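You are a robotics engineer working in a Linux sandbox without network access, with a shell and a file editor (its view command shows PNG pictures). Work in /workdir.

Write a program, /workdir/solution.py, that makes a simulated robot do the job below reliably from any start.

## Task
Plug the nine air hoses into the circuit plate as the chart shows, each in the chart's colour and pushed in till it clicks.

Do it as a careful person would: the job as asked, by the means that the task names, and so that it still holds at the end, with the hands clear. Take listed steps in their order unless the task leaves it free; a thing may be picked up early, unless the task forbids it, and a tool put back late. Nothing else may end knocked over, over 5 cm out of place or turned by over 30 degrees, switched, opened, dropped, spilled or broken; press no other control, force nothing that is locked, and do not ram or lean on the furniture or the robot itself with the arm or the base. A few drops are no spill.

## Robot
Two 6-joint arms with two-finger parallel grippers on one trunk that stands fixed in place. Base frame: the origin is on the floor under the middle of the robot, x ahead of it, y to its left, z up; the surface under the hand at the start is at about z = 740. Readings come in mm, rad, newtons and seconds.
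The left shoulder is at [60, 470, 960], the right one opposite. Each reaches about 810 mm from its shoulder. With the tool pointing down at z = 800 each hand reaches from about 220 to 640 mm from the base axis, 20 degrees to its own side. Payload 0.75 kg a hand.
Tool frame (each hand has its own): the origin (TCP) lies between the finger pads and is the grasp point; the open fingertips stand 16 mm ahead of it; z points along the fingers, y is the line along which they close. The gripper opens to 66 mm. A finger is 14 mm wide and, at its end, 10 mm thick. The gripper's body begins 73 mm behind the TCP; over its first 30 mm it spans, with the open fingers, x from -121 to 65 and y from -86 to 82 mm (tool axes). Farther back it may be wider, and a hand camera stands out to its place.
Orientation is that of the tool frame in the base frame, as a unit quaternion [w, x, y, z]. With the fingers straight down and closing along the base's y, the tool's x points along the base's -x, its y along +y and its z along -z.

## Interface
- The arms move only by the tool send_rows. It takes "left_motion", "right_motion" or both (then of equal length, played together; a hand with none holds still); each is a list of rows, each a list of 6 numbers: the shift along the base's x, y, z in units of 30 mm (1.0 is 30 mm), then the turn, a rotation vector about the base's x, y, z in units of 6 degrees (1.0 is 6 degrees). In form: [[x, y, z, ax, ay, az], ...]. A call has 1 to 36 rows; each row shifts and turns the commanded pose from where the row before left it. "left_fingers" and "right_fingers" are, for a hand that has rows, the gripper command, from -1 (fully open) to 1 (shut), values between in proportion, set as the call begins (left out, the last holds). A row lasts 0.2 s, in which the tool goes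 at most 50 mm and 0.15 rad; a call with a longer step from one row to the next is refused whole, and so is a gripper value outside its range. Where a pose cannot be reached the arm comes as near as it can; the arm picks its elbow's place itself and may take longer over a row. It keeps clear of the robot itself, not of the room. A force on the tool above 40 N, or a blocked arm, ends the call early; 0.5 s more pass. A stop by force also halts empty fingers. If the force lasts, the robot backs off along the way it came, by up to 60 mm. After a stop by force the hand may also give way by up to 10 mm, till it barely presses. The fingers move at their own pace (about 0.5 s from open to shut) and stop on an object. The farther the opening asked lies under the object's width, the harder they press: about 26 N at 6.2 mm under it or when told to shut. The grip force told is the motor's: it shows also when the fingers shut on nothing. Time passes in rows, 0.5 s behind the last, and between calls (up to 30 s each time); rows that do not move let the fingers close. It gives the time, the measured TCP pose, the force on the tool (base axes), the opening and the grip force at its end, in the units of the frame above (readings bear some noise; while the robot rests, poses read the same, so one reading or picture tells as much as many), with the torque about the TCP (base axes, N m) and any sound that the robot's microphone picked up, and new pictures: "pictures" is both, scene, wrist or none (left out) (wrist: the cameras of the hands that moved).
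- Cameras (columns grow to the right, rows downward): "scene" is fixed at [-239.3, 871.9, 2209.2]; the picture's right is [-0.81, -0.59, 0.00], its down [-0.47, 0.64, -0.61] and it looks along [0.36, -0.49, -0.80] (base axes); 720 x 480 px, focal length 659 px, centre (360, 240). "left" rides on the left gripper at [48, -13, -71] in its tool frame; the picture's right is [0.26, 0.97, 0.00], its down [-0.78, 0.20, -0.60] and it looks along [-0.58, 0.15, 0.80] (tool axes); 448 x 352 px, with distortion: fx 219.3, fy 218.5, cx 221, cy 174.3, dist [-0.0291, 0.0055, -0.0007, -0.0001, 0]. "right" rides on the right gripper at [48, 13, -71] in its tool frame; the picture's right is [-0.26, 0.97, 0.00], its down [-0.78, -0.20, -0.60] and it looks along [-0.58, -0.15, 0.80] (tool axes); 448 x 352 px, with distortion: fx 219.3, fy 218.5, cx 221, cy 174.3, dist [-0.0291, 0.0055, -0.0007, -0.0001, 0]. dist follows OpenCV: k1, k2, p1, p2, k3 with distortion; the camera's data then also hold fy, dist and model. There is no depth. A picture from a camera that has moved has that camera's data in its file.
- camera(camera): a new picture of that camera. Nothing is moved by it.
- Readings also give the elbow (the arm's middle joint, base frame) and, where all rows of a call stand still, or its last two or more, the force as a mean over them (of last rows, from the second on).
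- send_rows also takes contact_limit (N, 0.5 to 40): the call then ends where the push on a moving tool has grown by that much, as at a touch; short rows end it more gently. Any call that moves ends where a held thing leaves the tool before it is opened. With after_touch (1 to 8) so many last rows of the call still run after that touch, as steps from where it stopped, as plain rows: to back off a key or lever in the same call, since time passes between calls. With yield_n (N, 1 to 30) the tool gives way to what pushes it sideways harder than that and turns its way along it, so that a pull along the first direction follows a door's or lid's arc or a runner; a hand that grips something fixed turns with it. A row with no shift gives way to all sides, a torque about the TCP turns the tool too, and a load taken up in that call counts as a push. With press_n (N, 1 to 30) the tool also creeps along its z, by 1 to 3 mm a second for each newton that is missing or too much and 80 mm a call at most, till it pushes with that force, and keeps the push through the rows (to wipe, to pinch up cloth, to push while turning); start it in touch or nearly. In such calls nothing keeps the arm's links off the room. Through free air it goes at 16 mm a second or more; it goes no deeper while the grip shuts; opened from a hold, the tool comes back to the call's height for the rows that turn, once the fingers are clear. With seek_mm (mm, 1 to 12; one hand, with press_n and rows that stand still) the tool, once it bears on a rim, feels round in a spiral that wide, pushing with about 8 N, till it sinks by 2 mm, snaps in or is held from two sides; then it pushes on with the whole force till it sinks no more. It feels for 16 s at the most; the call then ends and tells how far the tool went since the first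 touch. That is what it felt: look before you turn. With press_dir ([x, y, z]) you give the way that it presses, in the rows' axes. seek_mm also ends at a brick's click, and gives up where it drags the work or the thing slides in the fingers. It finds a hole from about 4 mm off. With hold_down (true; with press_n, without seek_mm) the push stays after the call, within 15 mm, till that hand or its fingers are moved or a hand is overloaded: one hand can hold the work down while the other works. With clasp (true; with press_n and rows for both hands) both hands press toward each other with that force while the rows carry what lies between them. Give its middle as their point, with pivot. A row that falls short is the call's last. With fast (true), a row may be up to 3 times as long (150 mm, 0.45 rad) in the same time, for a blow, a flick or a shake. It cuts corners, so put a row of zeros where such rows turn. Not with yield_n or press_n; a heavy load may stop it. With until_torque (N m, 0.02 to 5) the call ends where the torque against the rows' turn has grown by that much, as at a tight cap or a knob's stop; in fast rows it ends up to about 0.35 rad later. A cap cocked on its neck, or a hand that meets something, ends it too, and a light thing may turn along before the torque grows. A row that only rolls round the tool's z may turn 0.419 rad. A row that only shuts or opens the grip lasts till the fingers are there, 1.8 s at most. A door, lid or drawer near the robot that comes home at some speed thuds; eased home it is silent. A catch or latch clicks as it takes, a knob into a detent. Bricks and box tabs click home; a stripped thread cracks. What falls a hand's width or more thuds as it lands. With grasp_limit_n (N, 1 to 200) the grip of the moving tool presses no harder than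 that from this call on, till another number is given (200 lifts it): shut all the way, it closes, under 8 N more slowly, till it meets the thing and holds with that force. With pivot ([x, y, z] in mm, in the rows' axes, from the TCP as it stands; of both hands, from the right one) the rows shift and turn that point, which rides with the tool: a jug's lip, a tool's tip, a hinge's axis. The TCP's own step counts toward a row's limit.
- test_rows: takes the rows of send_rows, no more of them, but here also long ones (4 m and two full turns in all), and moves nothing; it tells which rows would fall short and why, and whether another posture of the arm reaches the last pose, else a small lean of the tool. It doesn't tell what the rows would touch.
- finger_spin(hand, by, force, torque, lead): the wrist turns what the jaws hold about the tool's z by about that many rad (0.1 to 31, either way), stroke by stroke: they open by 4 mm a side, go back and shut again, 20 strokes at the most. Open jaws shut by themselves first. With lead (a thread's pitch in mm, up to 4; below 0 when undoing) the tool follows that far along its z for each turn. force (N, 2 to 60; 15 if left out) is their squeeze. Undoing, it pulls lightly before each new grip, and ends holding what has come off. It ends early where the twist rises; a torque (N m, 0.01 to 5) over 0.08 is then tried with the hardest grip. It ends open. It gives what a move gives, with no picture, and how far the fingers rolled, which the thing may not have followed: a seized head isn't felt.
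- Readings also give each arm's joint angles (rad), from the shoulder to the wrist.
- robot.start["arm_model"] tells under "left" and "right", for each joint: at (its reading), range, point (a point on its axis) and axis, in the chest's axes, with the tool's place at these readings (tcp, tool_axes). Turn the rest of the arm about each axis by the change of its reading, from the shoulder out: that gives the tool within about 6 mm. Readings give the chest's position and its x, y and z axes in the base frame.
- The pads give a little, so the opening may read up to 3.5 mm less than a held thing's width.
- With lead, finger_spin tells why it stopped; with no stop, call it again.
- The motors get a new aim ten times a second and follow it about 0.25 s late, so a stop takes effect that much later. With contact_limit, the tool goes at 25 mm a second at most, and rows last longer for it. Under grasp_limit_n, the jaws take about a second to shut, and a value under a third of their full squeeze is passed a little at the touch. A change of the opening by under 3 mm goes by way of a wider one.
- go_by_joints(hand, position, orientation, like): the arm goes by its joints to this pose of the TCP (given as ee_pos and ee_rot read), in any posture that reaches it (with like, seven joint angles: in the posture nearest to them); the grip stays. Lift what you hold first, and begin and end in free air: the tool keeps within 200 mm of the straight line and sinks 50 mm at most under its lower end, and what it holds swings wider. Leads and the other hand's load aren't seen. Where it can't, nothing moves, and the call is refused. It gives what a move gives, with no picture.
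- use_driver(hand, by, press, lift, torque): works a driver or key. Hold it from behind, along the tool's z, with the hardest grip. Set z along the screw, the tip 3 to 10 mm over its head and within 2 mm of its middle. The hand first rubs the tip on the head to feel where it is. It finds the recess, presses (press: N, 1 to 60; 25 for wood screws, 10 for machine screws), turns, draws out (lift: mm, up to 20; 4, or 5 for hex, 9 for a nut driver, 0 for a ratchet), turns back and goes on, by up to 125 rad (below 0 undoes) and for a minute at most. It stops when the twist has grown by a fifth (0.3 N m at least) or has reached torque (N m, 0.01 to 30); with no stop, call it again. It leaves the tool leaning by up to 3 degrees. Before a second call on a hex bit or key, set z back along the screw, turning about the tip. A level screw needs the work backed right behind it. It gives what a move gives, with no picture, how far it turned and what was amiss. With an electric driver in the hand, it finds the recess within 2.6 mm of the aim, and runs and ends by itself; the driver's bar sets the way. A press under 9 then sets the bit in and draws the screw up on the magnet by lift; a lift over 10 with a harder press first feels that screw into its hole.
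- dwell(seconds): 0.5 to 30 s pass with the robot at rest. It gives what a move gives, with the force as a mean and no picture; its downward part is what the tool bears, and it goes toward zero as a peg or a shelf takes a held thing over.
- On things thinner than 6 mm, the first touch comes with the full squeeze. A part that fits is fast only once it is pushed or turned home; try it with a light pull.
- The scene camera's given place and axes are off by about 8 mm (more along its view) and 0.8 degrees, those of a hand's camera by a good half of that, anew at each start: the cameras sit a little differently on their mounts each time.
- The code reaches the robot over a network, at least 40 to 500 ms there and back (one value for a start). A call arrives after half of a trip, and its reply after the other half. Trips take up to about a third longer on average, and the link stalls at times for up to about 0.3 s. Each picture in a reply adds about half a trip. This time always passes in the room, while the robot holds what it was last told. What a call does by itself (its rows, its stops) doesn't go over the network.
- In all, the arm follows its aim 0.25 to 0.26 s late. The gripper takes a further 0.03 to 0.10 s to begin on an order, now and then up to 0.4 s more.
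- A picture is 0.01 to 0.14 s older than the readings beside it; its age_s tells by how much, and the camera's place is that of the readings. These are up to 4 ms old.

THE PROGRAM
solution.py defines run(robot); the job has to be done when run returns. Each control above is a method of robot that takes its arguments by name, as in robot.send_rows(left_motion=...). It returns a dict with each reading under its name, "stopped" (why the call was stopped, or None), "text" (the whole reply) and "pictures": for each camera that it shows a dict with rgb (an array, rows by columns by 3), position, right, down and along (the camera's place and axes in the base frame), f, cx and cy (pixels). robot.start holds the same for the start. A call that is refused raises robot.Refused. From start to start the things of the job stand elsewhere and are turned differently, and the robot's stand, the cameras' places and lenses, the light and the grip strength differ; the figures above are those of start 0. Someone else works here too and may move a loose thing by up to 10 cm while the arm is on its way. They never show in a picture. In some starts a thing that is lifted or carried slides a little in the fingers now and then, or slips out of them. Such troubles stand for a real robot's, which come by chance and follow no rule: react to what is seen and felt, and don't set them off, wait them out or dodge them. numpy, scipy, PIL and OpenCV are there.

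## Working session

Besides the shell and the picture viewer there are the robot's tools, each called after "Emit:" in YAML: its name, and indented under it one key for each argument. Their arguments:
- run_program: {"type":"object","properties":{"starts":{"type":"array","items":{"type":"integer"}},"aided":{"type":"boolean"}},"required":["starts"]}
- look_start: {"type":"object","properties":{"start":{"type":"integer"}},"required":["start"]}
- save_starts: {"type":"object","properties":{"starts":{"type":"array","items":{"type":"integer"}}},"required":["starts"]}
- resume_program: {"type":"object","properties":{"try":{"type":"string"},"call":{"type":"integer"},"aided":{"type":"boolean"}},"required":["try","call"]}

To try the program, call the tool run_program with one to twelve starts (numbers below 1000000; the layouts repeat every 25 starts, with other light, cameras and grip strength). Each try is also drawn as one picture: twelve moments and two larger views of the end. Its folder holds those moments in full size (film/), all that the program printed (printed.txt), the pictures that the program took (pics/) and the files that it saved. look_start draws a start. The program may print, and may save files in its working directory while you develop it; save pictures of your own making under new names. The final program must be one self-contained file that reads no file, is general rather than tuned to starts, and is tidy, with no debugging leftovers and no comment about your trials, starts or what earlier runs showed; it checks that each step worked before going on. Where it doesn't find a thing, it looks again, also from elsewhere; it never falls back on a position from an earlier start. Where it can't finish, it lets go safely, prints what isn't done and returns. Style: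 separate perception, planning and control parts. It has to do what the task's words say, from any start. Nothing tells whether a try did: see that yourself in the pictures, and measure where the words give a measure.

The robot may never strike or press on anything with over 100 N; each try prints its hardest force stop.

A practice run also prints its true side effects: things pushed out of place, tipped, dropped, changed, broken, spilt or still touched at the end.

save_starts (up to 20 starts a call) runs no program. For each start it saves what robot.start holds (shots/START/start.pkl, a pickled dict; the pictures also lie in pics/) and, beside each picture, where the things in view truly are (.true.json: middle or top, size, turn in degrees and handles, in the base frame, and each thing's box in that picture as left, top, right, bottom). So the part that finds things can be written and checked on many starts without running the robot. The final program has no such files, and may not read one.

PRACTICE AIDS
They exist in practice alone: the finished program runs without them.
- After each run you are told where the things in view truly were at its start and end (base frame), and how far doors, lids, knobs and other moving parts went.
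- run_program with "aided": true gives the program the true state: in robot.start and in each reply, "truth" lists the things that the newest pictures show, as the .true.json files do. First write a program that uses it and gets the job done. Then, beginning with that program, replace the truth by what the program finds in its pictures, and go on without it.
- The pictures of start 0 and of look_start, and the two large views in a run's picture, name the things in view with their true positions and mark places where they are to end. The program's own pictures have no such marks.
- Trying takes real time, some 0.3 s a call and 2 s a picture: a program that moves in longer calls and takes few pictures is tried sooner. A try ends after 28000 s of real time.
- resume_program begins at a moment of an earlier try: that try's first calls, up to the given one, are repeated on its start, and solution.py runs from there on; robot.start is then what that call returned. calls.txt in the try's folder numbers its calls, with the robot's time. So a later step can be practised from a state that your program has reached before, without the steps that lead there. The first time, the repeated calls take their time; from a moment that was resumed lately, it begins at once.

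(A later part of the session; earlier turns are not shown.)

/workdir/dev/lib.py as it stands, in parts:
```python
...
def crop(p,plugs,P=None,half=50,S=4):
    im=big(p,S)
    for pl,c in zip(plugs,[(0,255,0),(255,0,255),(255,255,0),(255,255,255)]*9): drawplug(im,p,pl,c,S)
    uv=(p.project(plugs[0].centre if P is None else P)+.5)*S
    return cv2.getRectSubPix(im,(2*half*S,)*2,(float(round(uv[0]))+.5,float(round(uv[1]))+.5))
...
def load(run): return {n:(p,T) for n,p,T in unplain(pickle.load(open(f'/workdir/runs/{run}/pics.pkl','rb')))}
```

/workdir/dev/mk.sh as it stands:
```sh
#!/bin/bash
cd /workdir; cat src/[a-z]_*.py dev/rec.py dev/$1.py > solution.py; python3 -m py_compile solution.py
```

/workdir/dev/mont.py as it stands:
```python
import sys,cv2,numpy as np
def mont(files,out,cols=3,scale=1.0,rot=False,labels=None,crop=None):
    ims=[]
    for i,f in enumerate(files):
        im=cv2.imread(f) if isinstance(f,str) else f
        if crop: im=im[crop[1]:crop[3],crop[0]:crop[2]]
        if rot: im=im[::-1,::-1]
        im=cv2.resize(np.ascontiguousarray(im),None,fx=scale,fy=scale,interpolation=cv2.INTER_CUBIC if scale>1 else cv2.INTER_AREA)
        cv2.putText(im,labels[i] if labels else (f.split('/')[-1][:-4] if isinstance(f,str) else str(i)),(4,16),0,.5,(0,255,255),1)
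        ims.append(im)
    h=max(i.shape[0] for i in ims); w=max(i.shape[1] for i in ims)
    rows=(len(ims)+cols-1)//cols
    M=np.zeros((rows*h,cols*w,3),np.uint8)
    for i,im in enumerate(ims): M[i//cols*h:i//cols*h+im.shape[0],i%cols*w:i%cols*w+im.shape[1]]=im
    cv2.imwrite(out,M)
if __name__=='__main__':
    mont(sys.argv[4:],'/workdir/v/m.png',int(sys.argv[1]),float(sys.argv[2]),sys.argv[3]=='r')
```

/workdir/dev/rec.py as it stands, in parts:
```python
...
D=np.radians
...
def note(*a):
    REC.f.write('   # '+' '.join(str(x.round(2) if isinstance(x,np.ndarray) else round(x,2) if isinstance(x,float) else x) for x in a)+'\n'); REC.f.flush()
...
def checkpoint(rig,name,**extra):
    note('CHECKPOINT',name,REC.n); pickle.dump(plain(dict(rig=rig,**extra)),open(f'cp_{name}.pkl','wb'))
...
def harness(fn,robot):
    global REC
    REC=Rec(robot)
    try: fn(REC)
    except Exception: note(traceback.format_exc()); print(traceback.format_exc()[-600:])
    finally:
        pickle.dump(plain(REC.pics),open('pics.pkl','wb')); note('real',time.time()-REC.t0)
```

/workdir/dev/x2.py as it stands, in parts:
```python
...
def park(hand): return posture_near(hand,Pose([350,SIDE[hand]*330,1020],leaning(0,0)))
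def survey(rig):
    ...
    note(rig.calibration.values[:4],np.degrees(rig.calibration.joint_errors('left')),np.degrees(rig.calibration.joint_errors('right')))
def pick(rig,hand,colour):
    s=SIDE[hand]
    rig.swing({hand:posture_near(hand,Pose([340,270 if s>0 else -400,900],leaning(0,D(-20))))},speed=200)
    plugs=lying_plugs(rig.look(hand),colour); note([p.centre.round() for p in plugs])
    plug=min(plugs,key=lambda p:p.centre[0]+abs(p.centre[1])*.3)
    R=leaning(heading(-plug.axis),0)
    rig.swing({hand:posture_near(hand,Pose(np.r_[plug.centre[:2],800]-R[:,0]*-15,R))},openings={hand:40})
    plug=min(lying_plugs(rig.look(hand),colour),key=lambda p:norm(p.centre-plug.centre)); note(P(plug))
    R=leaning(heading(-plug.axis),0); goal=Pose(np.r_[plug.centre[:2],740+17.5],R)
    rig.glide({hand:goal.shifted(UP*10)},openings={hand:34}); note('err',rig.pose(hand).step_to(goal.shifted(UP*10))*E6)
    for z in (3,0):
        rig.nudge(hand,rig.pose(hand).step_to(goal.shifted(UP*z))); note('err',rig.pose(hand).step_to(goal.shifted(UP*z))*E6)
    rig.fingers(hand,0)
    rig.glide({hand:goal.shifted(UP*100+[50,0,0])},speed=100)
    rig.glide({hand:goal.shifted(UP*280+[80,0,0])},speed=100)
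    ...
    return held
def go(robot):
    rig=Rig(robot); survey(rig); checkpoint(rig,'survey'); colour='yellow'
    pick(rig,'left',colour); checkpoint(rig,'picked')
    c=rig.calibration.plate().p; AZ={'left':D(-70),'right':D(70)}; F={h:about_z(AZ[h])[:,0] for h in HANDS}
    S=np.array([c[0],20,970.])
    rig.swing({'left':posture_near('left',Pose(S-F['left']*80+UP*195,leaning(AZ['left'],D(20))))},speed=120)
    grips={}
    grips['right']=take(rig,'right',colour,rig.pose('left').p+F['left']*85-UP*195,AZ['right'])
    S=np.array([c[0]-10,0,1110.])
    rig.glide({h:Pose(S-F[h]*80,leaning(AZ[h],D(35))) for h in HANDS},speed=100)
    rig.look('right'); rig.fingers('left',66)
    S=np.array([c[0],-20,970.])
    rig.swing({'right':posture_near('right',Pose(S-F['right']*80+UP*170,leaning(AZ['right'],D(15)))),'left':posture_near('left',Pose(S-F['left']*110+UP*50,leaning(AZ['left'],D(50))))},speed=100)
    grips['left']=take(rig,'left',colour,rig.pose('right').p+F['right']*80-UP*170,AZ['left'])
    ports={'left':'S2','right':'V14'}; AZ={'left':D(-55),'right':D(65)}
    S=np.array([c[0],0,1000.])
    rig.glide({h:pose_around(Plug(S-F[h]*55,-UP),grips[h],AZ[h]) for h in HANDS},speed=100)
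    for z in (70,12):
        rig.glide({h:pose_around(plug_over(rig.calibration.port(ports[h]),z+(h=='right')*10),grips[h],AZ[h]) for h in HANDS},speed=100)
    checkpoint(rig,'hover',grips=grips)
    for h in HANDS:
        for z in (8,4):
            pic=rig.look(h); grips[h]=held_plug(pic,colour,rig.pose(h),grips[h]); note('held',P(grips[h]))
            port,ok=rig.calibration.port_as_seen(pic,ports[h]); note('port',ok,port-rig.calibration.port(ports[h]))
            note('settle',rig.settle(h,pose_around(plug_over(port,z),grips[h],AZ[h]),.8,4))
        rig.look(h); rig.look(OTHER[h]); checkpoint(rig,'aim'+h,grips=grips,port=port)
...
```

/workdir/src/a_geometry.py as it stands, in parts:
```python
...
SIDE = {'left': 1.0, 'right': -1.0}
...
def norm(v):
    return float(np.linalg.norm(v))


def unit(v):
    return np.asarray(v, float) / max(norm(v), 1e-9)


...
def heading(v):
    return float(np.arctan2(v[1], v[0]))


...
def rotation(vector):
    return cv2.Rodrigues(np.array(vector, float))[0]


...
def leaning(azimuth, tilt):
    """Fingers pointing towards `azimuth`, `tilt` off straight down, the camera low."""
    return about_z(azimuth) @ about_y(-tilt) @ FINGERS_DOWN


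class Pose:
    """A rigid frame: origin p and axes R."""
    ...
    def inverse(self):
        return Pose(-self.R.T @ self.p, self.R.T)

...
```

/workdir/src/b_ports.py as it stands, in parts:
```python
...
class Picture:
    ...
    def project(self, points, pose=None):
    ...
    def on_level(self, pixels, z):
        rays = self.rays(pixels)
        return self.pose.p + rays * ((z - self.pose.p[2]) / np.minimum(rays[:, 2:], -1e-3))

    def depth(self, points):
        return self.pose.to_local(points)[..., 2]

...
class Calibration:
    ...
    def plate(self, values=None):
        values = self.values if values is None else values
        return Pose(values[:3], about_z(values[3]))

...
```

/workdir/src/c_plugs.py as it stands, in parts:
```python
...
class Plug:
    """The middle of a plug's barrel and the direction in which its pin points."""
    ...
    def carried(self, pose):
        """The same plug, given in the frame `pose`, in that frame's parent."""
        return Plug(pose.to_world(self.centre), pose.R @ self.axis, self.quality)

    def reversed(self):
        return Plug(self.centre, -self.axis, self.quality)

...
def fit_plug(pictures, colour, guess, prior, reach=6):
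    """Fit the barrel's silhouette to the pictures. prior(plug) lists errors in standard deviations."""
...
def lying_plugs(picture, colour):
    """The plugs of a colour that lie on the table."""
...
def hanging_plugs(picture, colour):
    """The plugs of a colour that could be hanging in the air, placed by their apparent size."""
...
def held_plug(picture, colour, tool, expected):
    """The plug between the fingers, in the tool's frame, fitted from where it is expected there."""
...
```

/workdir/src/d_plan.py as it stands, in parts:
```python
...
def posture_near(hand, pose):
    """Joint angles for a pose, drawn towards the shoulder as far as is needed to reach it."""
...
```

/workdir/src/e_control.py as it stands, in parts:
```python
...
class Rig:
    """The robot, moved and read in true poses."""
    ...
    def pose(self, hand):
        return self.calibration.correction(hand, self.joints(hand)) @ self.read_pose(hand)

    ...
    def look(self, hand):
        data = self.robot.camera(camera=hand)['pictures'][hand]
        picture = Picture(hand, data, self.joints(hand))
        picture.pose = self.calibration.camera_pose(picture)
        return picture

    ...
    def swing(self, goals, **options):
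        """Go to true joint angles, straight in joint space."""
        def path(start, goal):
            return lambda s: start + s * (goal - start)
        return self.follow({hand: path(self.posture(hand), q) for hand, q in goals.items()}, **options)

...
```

View /workdir/v/m.png

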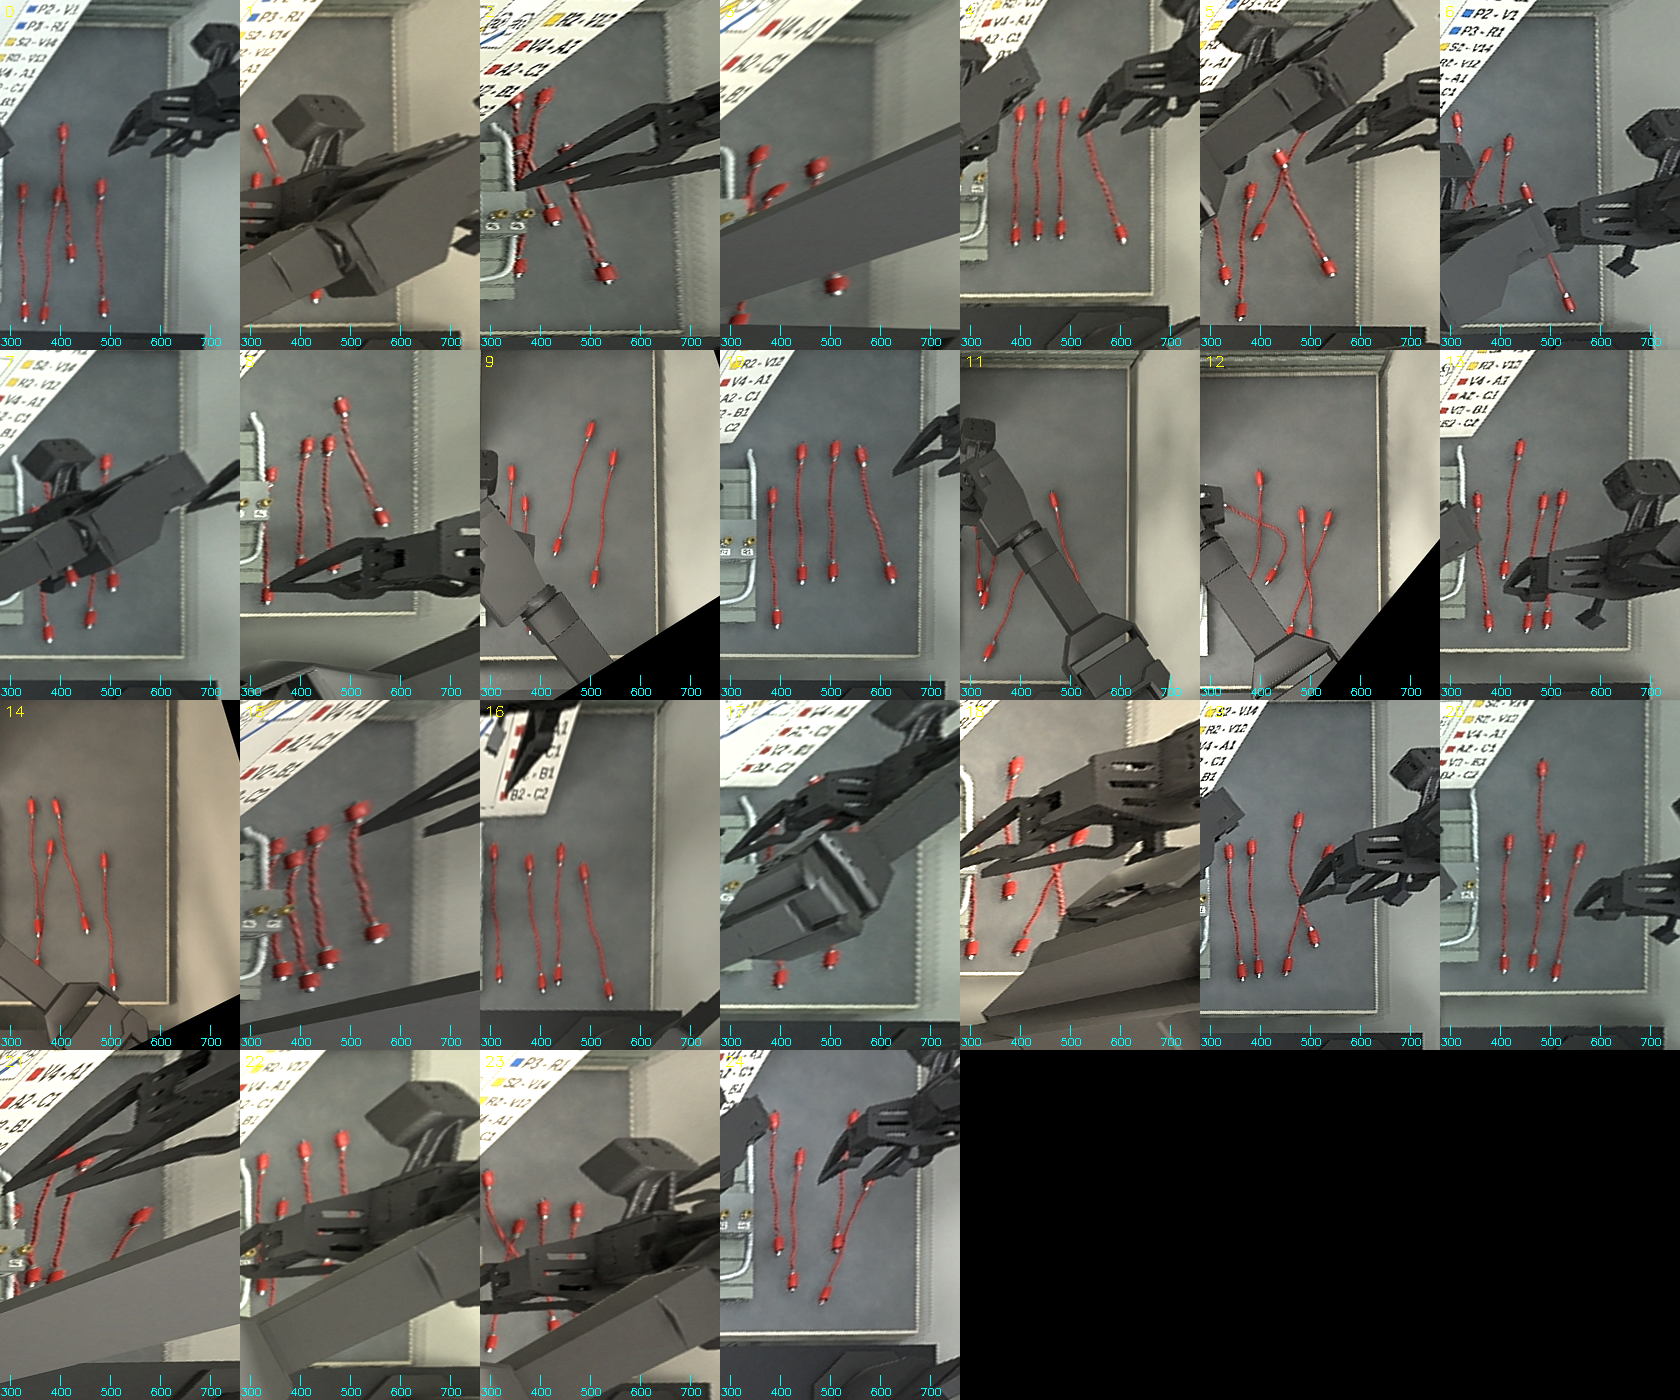

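```bash
cd /workdir; export OMP_NUM_THREADS=1 OPENBLAS_NUM_THREADS=1; cat > dev/t18.py <<'E'
exec(open('/workdir/dev/lib.py').read())
def P_(pl): return f'{pl.centre.round(1)} {pl.axis.round(3)*1} q{pl.quality:.2f} ang {np.degrees(np.arctan2(pl.axis[0],pl.axis[2])):.1f}'
P=load('010_start0'); ims=[]
for h,ns,c,m in (('right',(38,40,42),(365,22,966),47),('left',(54,56,58),(344,-30,971),63)):
    pics=[]
    for n in ns:
        p=P[n][0]; pics.append(p); pl=min(hanging_plugs(p,'yellow'),key=lambda q:norm(q.centre-c)); print(n,P_(pl),p.depth(pl.centre).round(),'| in tool',P_(pl.carried(P[m][1][h].inverse())))
        ims.append(crop(p,[pl],half=50))
    pl=fit_plug(pics,'yellow',pl,hanging_prior); print('all',P_(pl),'| in tool',P_(pl.carried(P[m][1][h].inverse())))
    g=held_plug(P[m][0],'yellow',P[m][1][h],pl.carried(P[m][1][h].inverse())); print('held',P_(g)); ims.append(crop(P[m][0],[g.carried(P[m][1][h])],half=50))
mont([np.clip(i*1.3,0,255).astype(np.uint8) for i in ims],'v/m.png',4,1,True)
E
python3 dev/t18.py
```

```text
38 [366.9  26.1 964.9] [ 0.15  0.31 -0.94] q0.98 ang 170.8 185.0 | in tool [ 0.4 -0.4 12. ] [ 0.62 -0.03  0.78] q0.98 ang 38.3
40 [367.7  26.9 966.5] [-0.05 -0.06 -1.  ] q1.00 ang -176.9 139.0 | in tool [-1.5 -1.  12.1] [0.89 0.04 0.46] q1.00 ang 62.8
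42 [366.3  24.3 967. ] [-0.04 -0.07 -1.  ] q0.92 ang -177.6 96.0 | in tool [-0.4 -0.5  9.3] [0.89 0.02 0.46] q0.92 ang 62.7
all [366.   23.8 966.6] [-0.07 -0.12 -0.99] q0.85 ang -175.8 | in tool [ 0.2 -0.4  9. ] [0.91 0.04 0.41] q0.85 ang 66.0
held [-0.5 -0.5  8.9] [0.91 0.03 0.42] q0.65 ang 65.3
54 [346.9 -39.6 969.6] [-0.26  0.03 -0.96] q0.96 ang -164.9 179.0 | in tool [-0.   0.2 17.2] [ 0.89 -0.    0.45] q0.96 ang 63.3
56 [345.9 -35.5 970.6] [-0.27 -0.01 -0.96] q1.00 ang -164.5 129.0 | in tool [ 1.3  0.3 13.2] [ 0.88 -0.02  0.48] q1.00 ang 61.1
58 [345.1 -32.4 972.1] [-0.22 -0.13 -0.97] q1.00 ang -167.1 89.0 | in tool [1.8 0.1 9.6] [ 0.81 -0.01  0.59] q1.00 ang 54.0
all [344.9 -32.3 971.9] [-0.23 -0.09 -0.97] q0.86 ang -166.4 | in tool [ 2.1 -0.   9.6] [ 0.83 -0.01  0.56] q0.86 ang 56.3
held [ 0.7  1.  10.4] [ 0.8  -0.02  0.6 ] q1.00 ang 53.4
```

View /workdir/v/m.png

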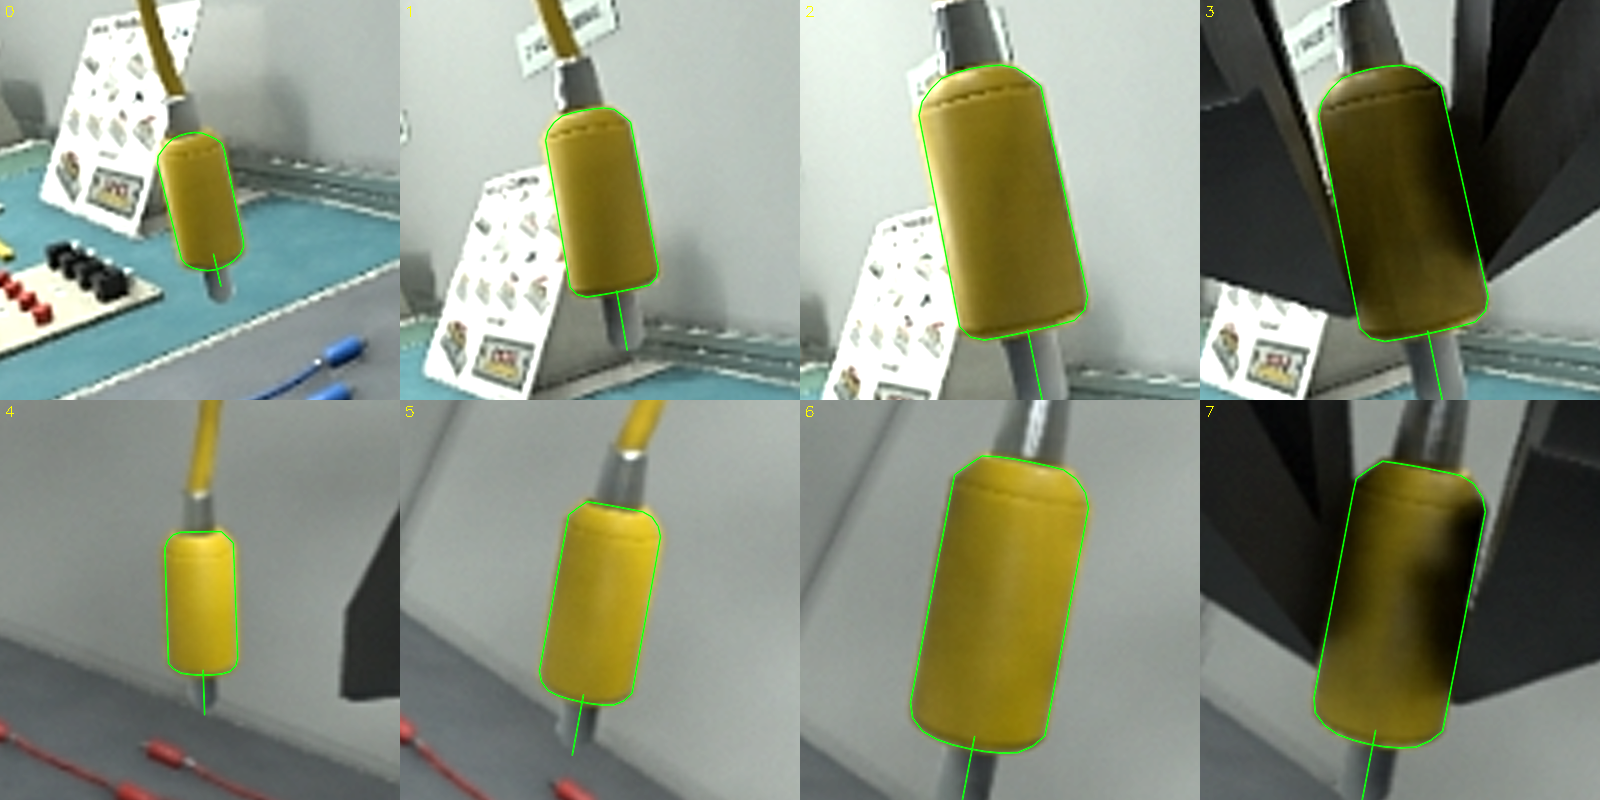

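```bash
cd /workdir; python3 - <<'E'
s=open('/workdir/dev/x2.py').read()
head=s[:s.index('def pick(')]
open('/workdir/dev/x6.py','w').write(head+'''
def go(robot):
    rig=Rig(robot); survey(rig); checkpoint(rig,'survey'); out=[]
    for hand,colour in (('left','yellow'),('left','blue'),('right','red')):
        s=SIDE[hand]; c=rig.calibration.plate().p
        rig.swing({hand:posture_near(hand,Pose([c[0]-20,c[1]+s*340,900],leaning(0,D(-20))))},speed=200,openings={hand:66})
        plugs=lying_plugs(rig.look(hand),colour)
        plug=min([p for p in plugs if p.axis[0]<-.8],key=lambda p:abs(p.centre[0]-320)+abs(p.centre[1]-c[1]-s*340)*.5); note(P(plug)); ns=[]
        for tilt,roll,dist in ((-36,0,100),(-36,25,110),(-36,-25,110),(-5,0,100),(15,0,105),(-5,25,110),(-5,-25,110),(-36,0,150),(-36,0,210)):
            R=rotation(plug.axis*D(roll))@leaning(heading(-plug.axis),D(tilt))
            cam=np.array([48,-13*s,-71.]); local=cam+unit([0,0,12]-cam)*(dist+(12 if roll else 0))
            T=Pose(plug.centre-R@local,R); T.p[2]=max(T.p[2],740+(48 if roll else 24))
            rig.swing({hand:posture_near(hand,T)},speed=120); rig.look(hand); ns.append(REC.n)
        out.append((hand,colour,plug.centre,plug.axis,ns))
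        rig.swing({hand:park(hand)},speed=200)
    pickle.dump(out,open('orbit.pkl','wb'))
def run(robot): harness(go,robot)
''')
E
dev/mk.sh x6
```

```text
(no output)
```

Emit:
run_program:
  starts: [0,8,18]

```text
start 0: the program ran to its end; ended at 141 s after 87 calls; force stops 0; side effects: none; picture: runs/014_start0/film.png
truly, at the start (base frame, mm): air hose middle [443.0, 358.0, 743.0]; hose plug middle [298.0, 351.0, 747.0], turned -87.0 degrees; hose plug middle [588.0, 365.0, 747.0], turned -87.0 degrees; air hose middle [397.0, 312.0, 743.0]; hose plug middle [252.0, 307.0, 747.0], turned -88.0 degrees; hose plug middle [542.0, 316.0, 747.0], turned -88.0 degrees; air hose middle [457.0, 256.0, 743.0]; hose plug middle [315.0, 284.0, 747.0], turned -101.0 degrees; hose plug middle [600.0, 228.0, 747.0], turned -101.0 degrees; air hose middle [395.0, 214.0, 743.0]; hose plug middle [275.0, 211.0, 747.0], turned -89.0 degrees; hose plug middle [515.0, 217.0, 747.0], turned -89.0 degrees; air hose middle [395.0, 175.0, 743.0]; hose plug middle [274.0, 176.0, 747.0], turned -90.0 degrees; hose plug middle [515.0, 175.0, 747.0], turned -90.0 degrees; air hose middle [363.0, -332.0, 743.0]
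truly, at the end (base frame, mm): air hose middle [428.0, 364.0, 743.0]; hose plug middle [283.0, 369.0, 747.0], turned -92.0 degrees; hose plug middle [574.0, 367.0, 747.0], turned -88.0 degrees; air hose middle [397.0, 312.0, 743.0]; hose plug middle [252.0, 307.0, 747.0], turned -88.0 degrees; hose plug middle [542.0, 316.0, 747.0], turned -88.0 degrees; air hose middle [457.0, 257.0, 743.0]; hose plug middle [315.0, 289.0, 747.0], turned -106.0 degrees; hose plug middle [599.0, 228.0, 747.0], turned -101.0 degrees; air hose middle [395.0, 214.0, 743.0]; hose plug middle [275.0, 211.0, 747.0], turned -89.0 degrees; hose plug middle [515.0, 217.0, 747.0], turned -89.0 degrees; air hose middle [389.0, 188.0, 747.0]; hose plug middle [268.0, 188.0, 747.0], turned -80.0 degrees; hose plug middle [509.0, 186.0, 747.0], turned -96.0 degrees; air hose middle [363.0, -332.0, 743.0]

start 8: the program ran to its end; ended at 139 s after 87 calls; force stops 0; side effects: none; picture: runs/014_start8/film.png
truly, at the start (base frame, mm): air hose middle [547.0, 321.0, 743.0]; hose plug middle [402.0, 328.0, 747.0], turned -93.0 degrees; hose plug middle [692.0, 313.0, 747.0], turned -93.0 degrees; air hose middle [501.0, 274.0, 743.0]; hose plug middle [356.0, 290.0, 747.0], turned -96.0 degrees; hose plug middle [645.0, 258.0, 747.0], turned -96.0 degrees; air hose middle [490.0, 232.0, 743.0]; hose plug middle [346.0, 246.0, 747.0], turned -96.0 degrees; hose plug middle [635.0, 218.0, 747.0], turned -96.0 degrees; air hose middle [464.0, 198.0, 743.0]; hose plug middle [344.0, 212.0, 747.0], turned -97.0 degrees; hose plug middle [583.0, 184.0, 747.0], turned -97.0 degrees; air hose middle [460.0, 145.0, 743.0]; hose plug middle [340.0, 153.0, 747.0], turned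 -94.0 degrees; hose plug middle [580.0, 137.0, 747.0], turned -94.0 degrees; air hose middle [452.0, -356.0, 743.0]
truly, at the end (base frame, mm): air hose middle [547.0, 321.0, 743.0]; hose plug middle [402.0, 328.0, 747.0], turned -93.0 degrees; hose plug middle [692.0, 313.0, 747.0], turned -93.0 degrees; air hose middle [500.0, 285.0, 746.0]; hose plug middle [356.0, 302.0, 747.0], turned -87.0 degrees; hose plug middle [645.0, 269.0, 747.0], turned -95.0 degrees; air hose middle [490.0, 238.0, 746.0]; hose plug middle [346.0, 258.0, 747.0], turned -81.0 degrees; hose plug middle [635.0, 228.0, 747.0], turned 167.0 degrees; air hose middle [464.0, 198.0, 743.0]; hose plug middle [344.0, 212.0, 747.0], turned -97.0 degrees; hose plug middle [583.0, 184.0, 747.0], turned -97.0 degrees; air hose middle [460.0, 145.0, 743.0]; hose plug middle [340.0, 153.0, 747.0], turned -94.0 degrees; hose plug middle [580.0, 137.0, 747.0], turned -94.0 degrees; air hose middle [452.0, -356.0, 743.0]

start 18: the program ran to its end; ended at 157 s after 87 calls; force stops 0; side effects: none; picture: runs/014_start18/film.png
truly, at the start (base frame, mm): air hose middle [590.0, 353.0, 743.0]; hose plug middle [468.0, 430.0, 747.0], turned -124.0 degrees; hose plug middle [726.0, 317.0, 747.0], turned -85.0 degrees; air hose middle [484.0, 356.0, 744.0]; hose plug middle [345.0, 316.0, 747.0], turned -76.0 degrees; hose plug middle [625.0, 388.0, 747.0], turned -83.0 degrees; air hose middle [548.0, 250.0, 744.0]; hose plug middle [405.0, 278.0, 747.0], turned -97.0 degrees; hose plug middle [692.0, 238.0, 747.0], turned -87.0 degrees; air hose middle [513.0, 256.0, 743.0]; hose plug middle [399.0, 219.0, 747.0], turned -78.0 degrees; hose plug middle [627.0,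 290.0, 747.0], turned -79.0 degrees; air hose middle [465.0, 182.0, 743.0]; hose plug middle [346.0, 168.0, 747.0], turned -83.0 degrees; hose plug middle [585.0, 196.0, 747.0], turned -83.0 degrees; air hose middle [459.0, -311.0, 743.0]
truly, at the end (base frame, mm): air hose middle [590.0, 353.0, 743.0]; hose plug middle [468.0, 430.0, 747.0], turned -124.0 degrees; hose plug middle [726.0, 317.0, 747.0], turned -85.0 degrees; air hose middle [484.0, 356.0, 744.0]; hose plug middle [345.0, 316.0, 747.0], turned -76.0 degrees; hose plug middle [625.0, 388.0, 747.0], turned -83.0 degrees; air hose middle [548.0, 250.0, 744.0]; hose plug middle [405.0, 278.0, 747.0], turned -97.0 degrees; hose plug middle [692.0, 238.0, 747.0], turned -87.0 degrees; air hose middle [513.0, 256.0, 743.0]; hose plug middle [399.0, 219.0, 747.0], turned -78.0 degrees; hose plug middle [627.0, 290.0, 747.0], turned -79.0 degrees; air hose middle [464.0, 184.0, 743.0]; hose plug middle [345.0, 168.0, 747.0], turned -79.0 degrees; hose plug middle [584.0, 196.0, 747.0], turned -83.0 degrees; air hose middle [459.0, -311.0, 743.0]
```

```bash
cd /workdir; export OMP_NUM_THREADS=1 OPENBLAS_NUM_THREADS=1; cat > dev/t19.py <<'E'
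exec(open('/workdir/dev/lib.py').read())
ims=[]
for s in (0,8,18):
  P=load(f'014_start{s}')
  for hand,colour,c,a,ns in pickle.load(open(f'/workdir/runs/014_start{s}/orbit.pkl','rb')):
    rows=[]; fits=[]
    for n in ns:
        p=P[n][0]; L=lying_plugs(p,colour); pl=min(L,key=lambda q:norm(q.centre-c),default=Plug(c,a))
        if pl.axis@a<0: pl=pl.reversed()
        pl=fit_plug([p],colour,pl,lambda q:q.axis[2:]/.01,3); fits.append(pl)
        d=pl.centre-p.pose.p; k=(746.7-p.pose.p[2])/d[2]
        rows.append(f'{norm(d):4.0f} k{k:.3f} q{pl.quality:.1f}')
        if s==0 and colour!='blue': ims.append(crop(p,[pl],half=48,S=2))
    print(s,colour,' | '.join(rows))
    print('    ',' '.join(str((P[n][0].on_level(P[n][0].project(f.centre),746.7)[0]-c)[:2].round(1)) for n,f in zip(ns,fits)))
mont(ims,'v/m.png',9,1,True)
E
python3 dev/t19.py
```

```text
0 yellow  112 k0.968 q1.0 |  131 k0.965 q1.0 |  131 k0.963 q1.0 |  109 k0.983 q0.9 |  109 k0.988 q0.8 |  131 k0.969 q0.9 |  129 k0.987 q0.9 |  146 k0.966 q1.0 |  211 k0.948 q1.0
     [1.3 1.2] [1.  0.8] [1.7 2.1] [2.  1.2] [1.6 1. ] [1.1 0.6] [1.9 1.7] [1.2 1.2] [1.1 1.7]
0 blue  105 k0.963 q1.0 |  131 k0.964 q1.0 |  133 k0.968 q1.0 |  102 k0.978 q0.9 |  104 k0.975 q0.9 |  130 k0.969 q0.9 |  134 k0.974 q0.9 |  151 k0.966 q1.0 |  213 k0.961 q1.0
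     [-0.8  0.3] [-0.3  0.1] [0.1 1. ] [-0.2  0.4] [-0.8  0.6] [0.9 4.4] [1.4 5.2] [0.8 5.1] [0.8 5.5]
0 red  108 k0.960 q1.0 |  137 k0.965 q1.0 |  135 k0.960 q1.0 |  106 k0.971 q0.9 |  108 k0.973 q0.9 |  136 k0.972 q0.9 |  135 k0.964 q0.9 |  153 k0.960 q1.0 |  218 k0.952 q1.0
     [0.1 0.4] [0.2 0.1] [-0.2  0.1] [-0.3  0.3] [-1.2  0.9] [0.4 0.4] [-0.2  0.3] [-0.1 -0.1] [-0.2  0.1]
8 yellow  115 k0.960 q1.0 |  134 k0.959 q1.0 |  135 k0.959 q1.0 |  113 k0.972 q0.9 |  114 k0.967 q0.9 |  137 k0.949 q0.9 |  136 k0.965 q0.9 |  151 k0.964 q1.0 |  212 k0.959 q1.0
     [ 2.2 -1.3] [ 1.8 -1.1] [ 2.3 -1.1] [ 2.  -1.5] [ 0.9 -3. ] [ 1.2 -1.2] [ 2.7 -1.5] [ 2.1 -1.1] [ 2.  -0.9]
8 blue  114 k0.964 q1.0 |  134 k0.964 q1.0 |  136 k0.951 q1.0 |  112 k0.956 q0.9 |  113 k0.951 q0.8 |  136 k0.947 q0.9 |  141 k0.949 q0.9 |  153 k0.964 q1.0 |  215 k0.953 q1.0
     [ 1.8 -1.6] [ 1.3 -1.5] [ 1.9 -1.3] [ 1.2 -1.5] [ 0.8 -1.7] [1.  2.5] [2.3 2.3] [1.9 2.7] [1.9 2.9]
8 red  107 k0.979 q1.0 |  135 k0.974 q1.0 |  134 k0.974 q1.0 |  105 k0.984 q0.9 |  108 k0.985 q0.9 |  135 k0.978 q0.9 |  133 k0.982 q0.9 |  152 k0.972 q1.0 |  215 k0.968 q1.0
     [-0.1  0. ] [-0.3 -0.7] [0.2 0.9] [ 0.8 -0.2] [ 1.4 -0.5] [ 1.3 -1.2] [1.8 0.3] [-0.   0.1] [0.2 0.2]
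18 yellow  110 k0.978 q1.0 |  131 k0.984 q1.0 |  138 k0.960 q1.0 |  103 k0.992 q0.9 |  108 k1.004 q0.8 |  133 k0.985 q0.9 |  136 k0.974 q0.9 |  154 k0.972 q1.0 |  215 k0.959 q1.0
     [-0.3  2.3] [0.7 1.2] [-0.4  2.8] [0.8 2.6] [1.4 2.9] [2.3 1.8] [-0.2  2.5] [-0.1  2.2] [-0.6  1.9]
18 blue  106 k0.981 q1.0 |  132 k0.983 q1.0 |  137 k0.966 q1.0 |  105 k0.995 q0.9 |  110 k0.998 q0.9 |  138 k0.977 q0.9 |  137 k0.971 q0.9 |  151 k0.979 q1.0 |  212 k0.970 q1.0
     [ 3.4 -0.2] [ 4.5 -0.5] [2.9 0. ] [4.2 0.3] [4.8 0.7] [ 5.4 -0.1] [2.9 0.1] [ 3.3 -0.6] [ 3.  -0.5]
18 red  109 k0.972 q1.0 |  136 k0.965 q1.0 |  135 k0.969 q1.0 |  106 k0.974 q0.9 |  108 k0.989 q0.9 |  138 k0.957 q0.9 |  136 k0.969 q0.9 |  152 k0.968 q1.0 |  215 k0.970 q1.0
     [ 1.3 -0. ] [1.4 0.1] [1.3 0.5] [1.5 0.1] [ 1.7 -0. ] [1.3 0. ] [1.8 0.1] [1.1 0.2] [ 1.1 -0. ]
```

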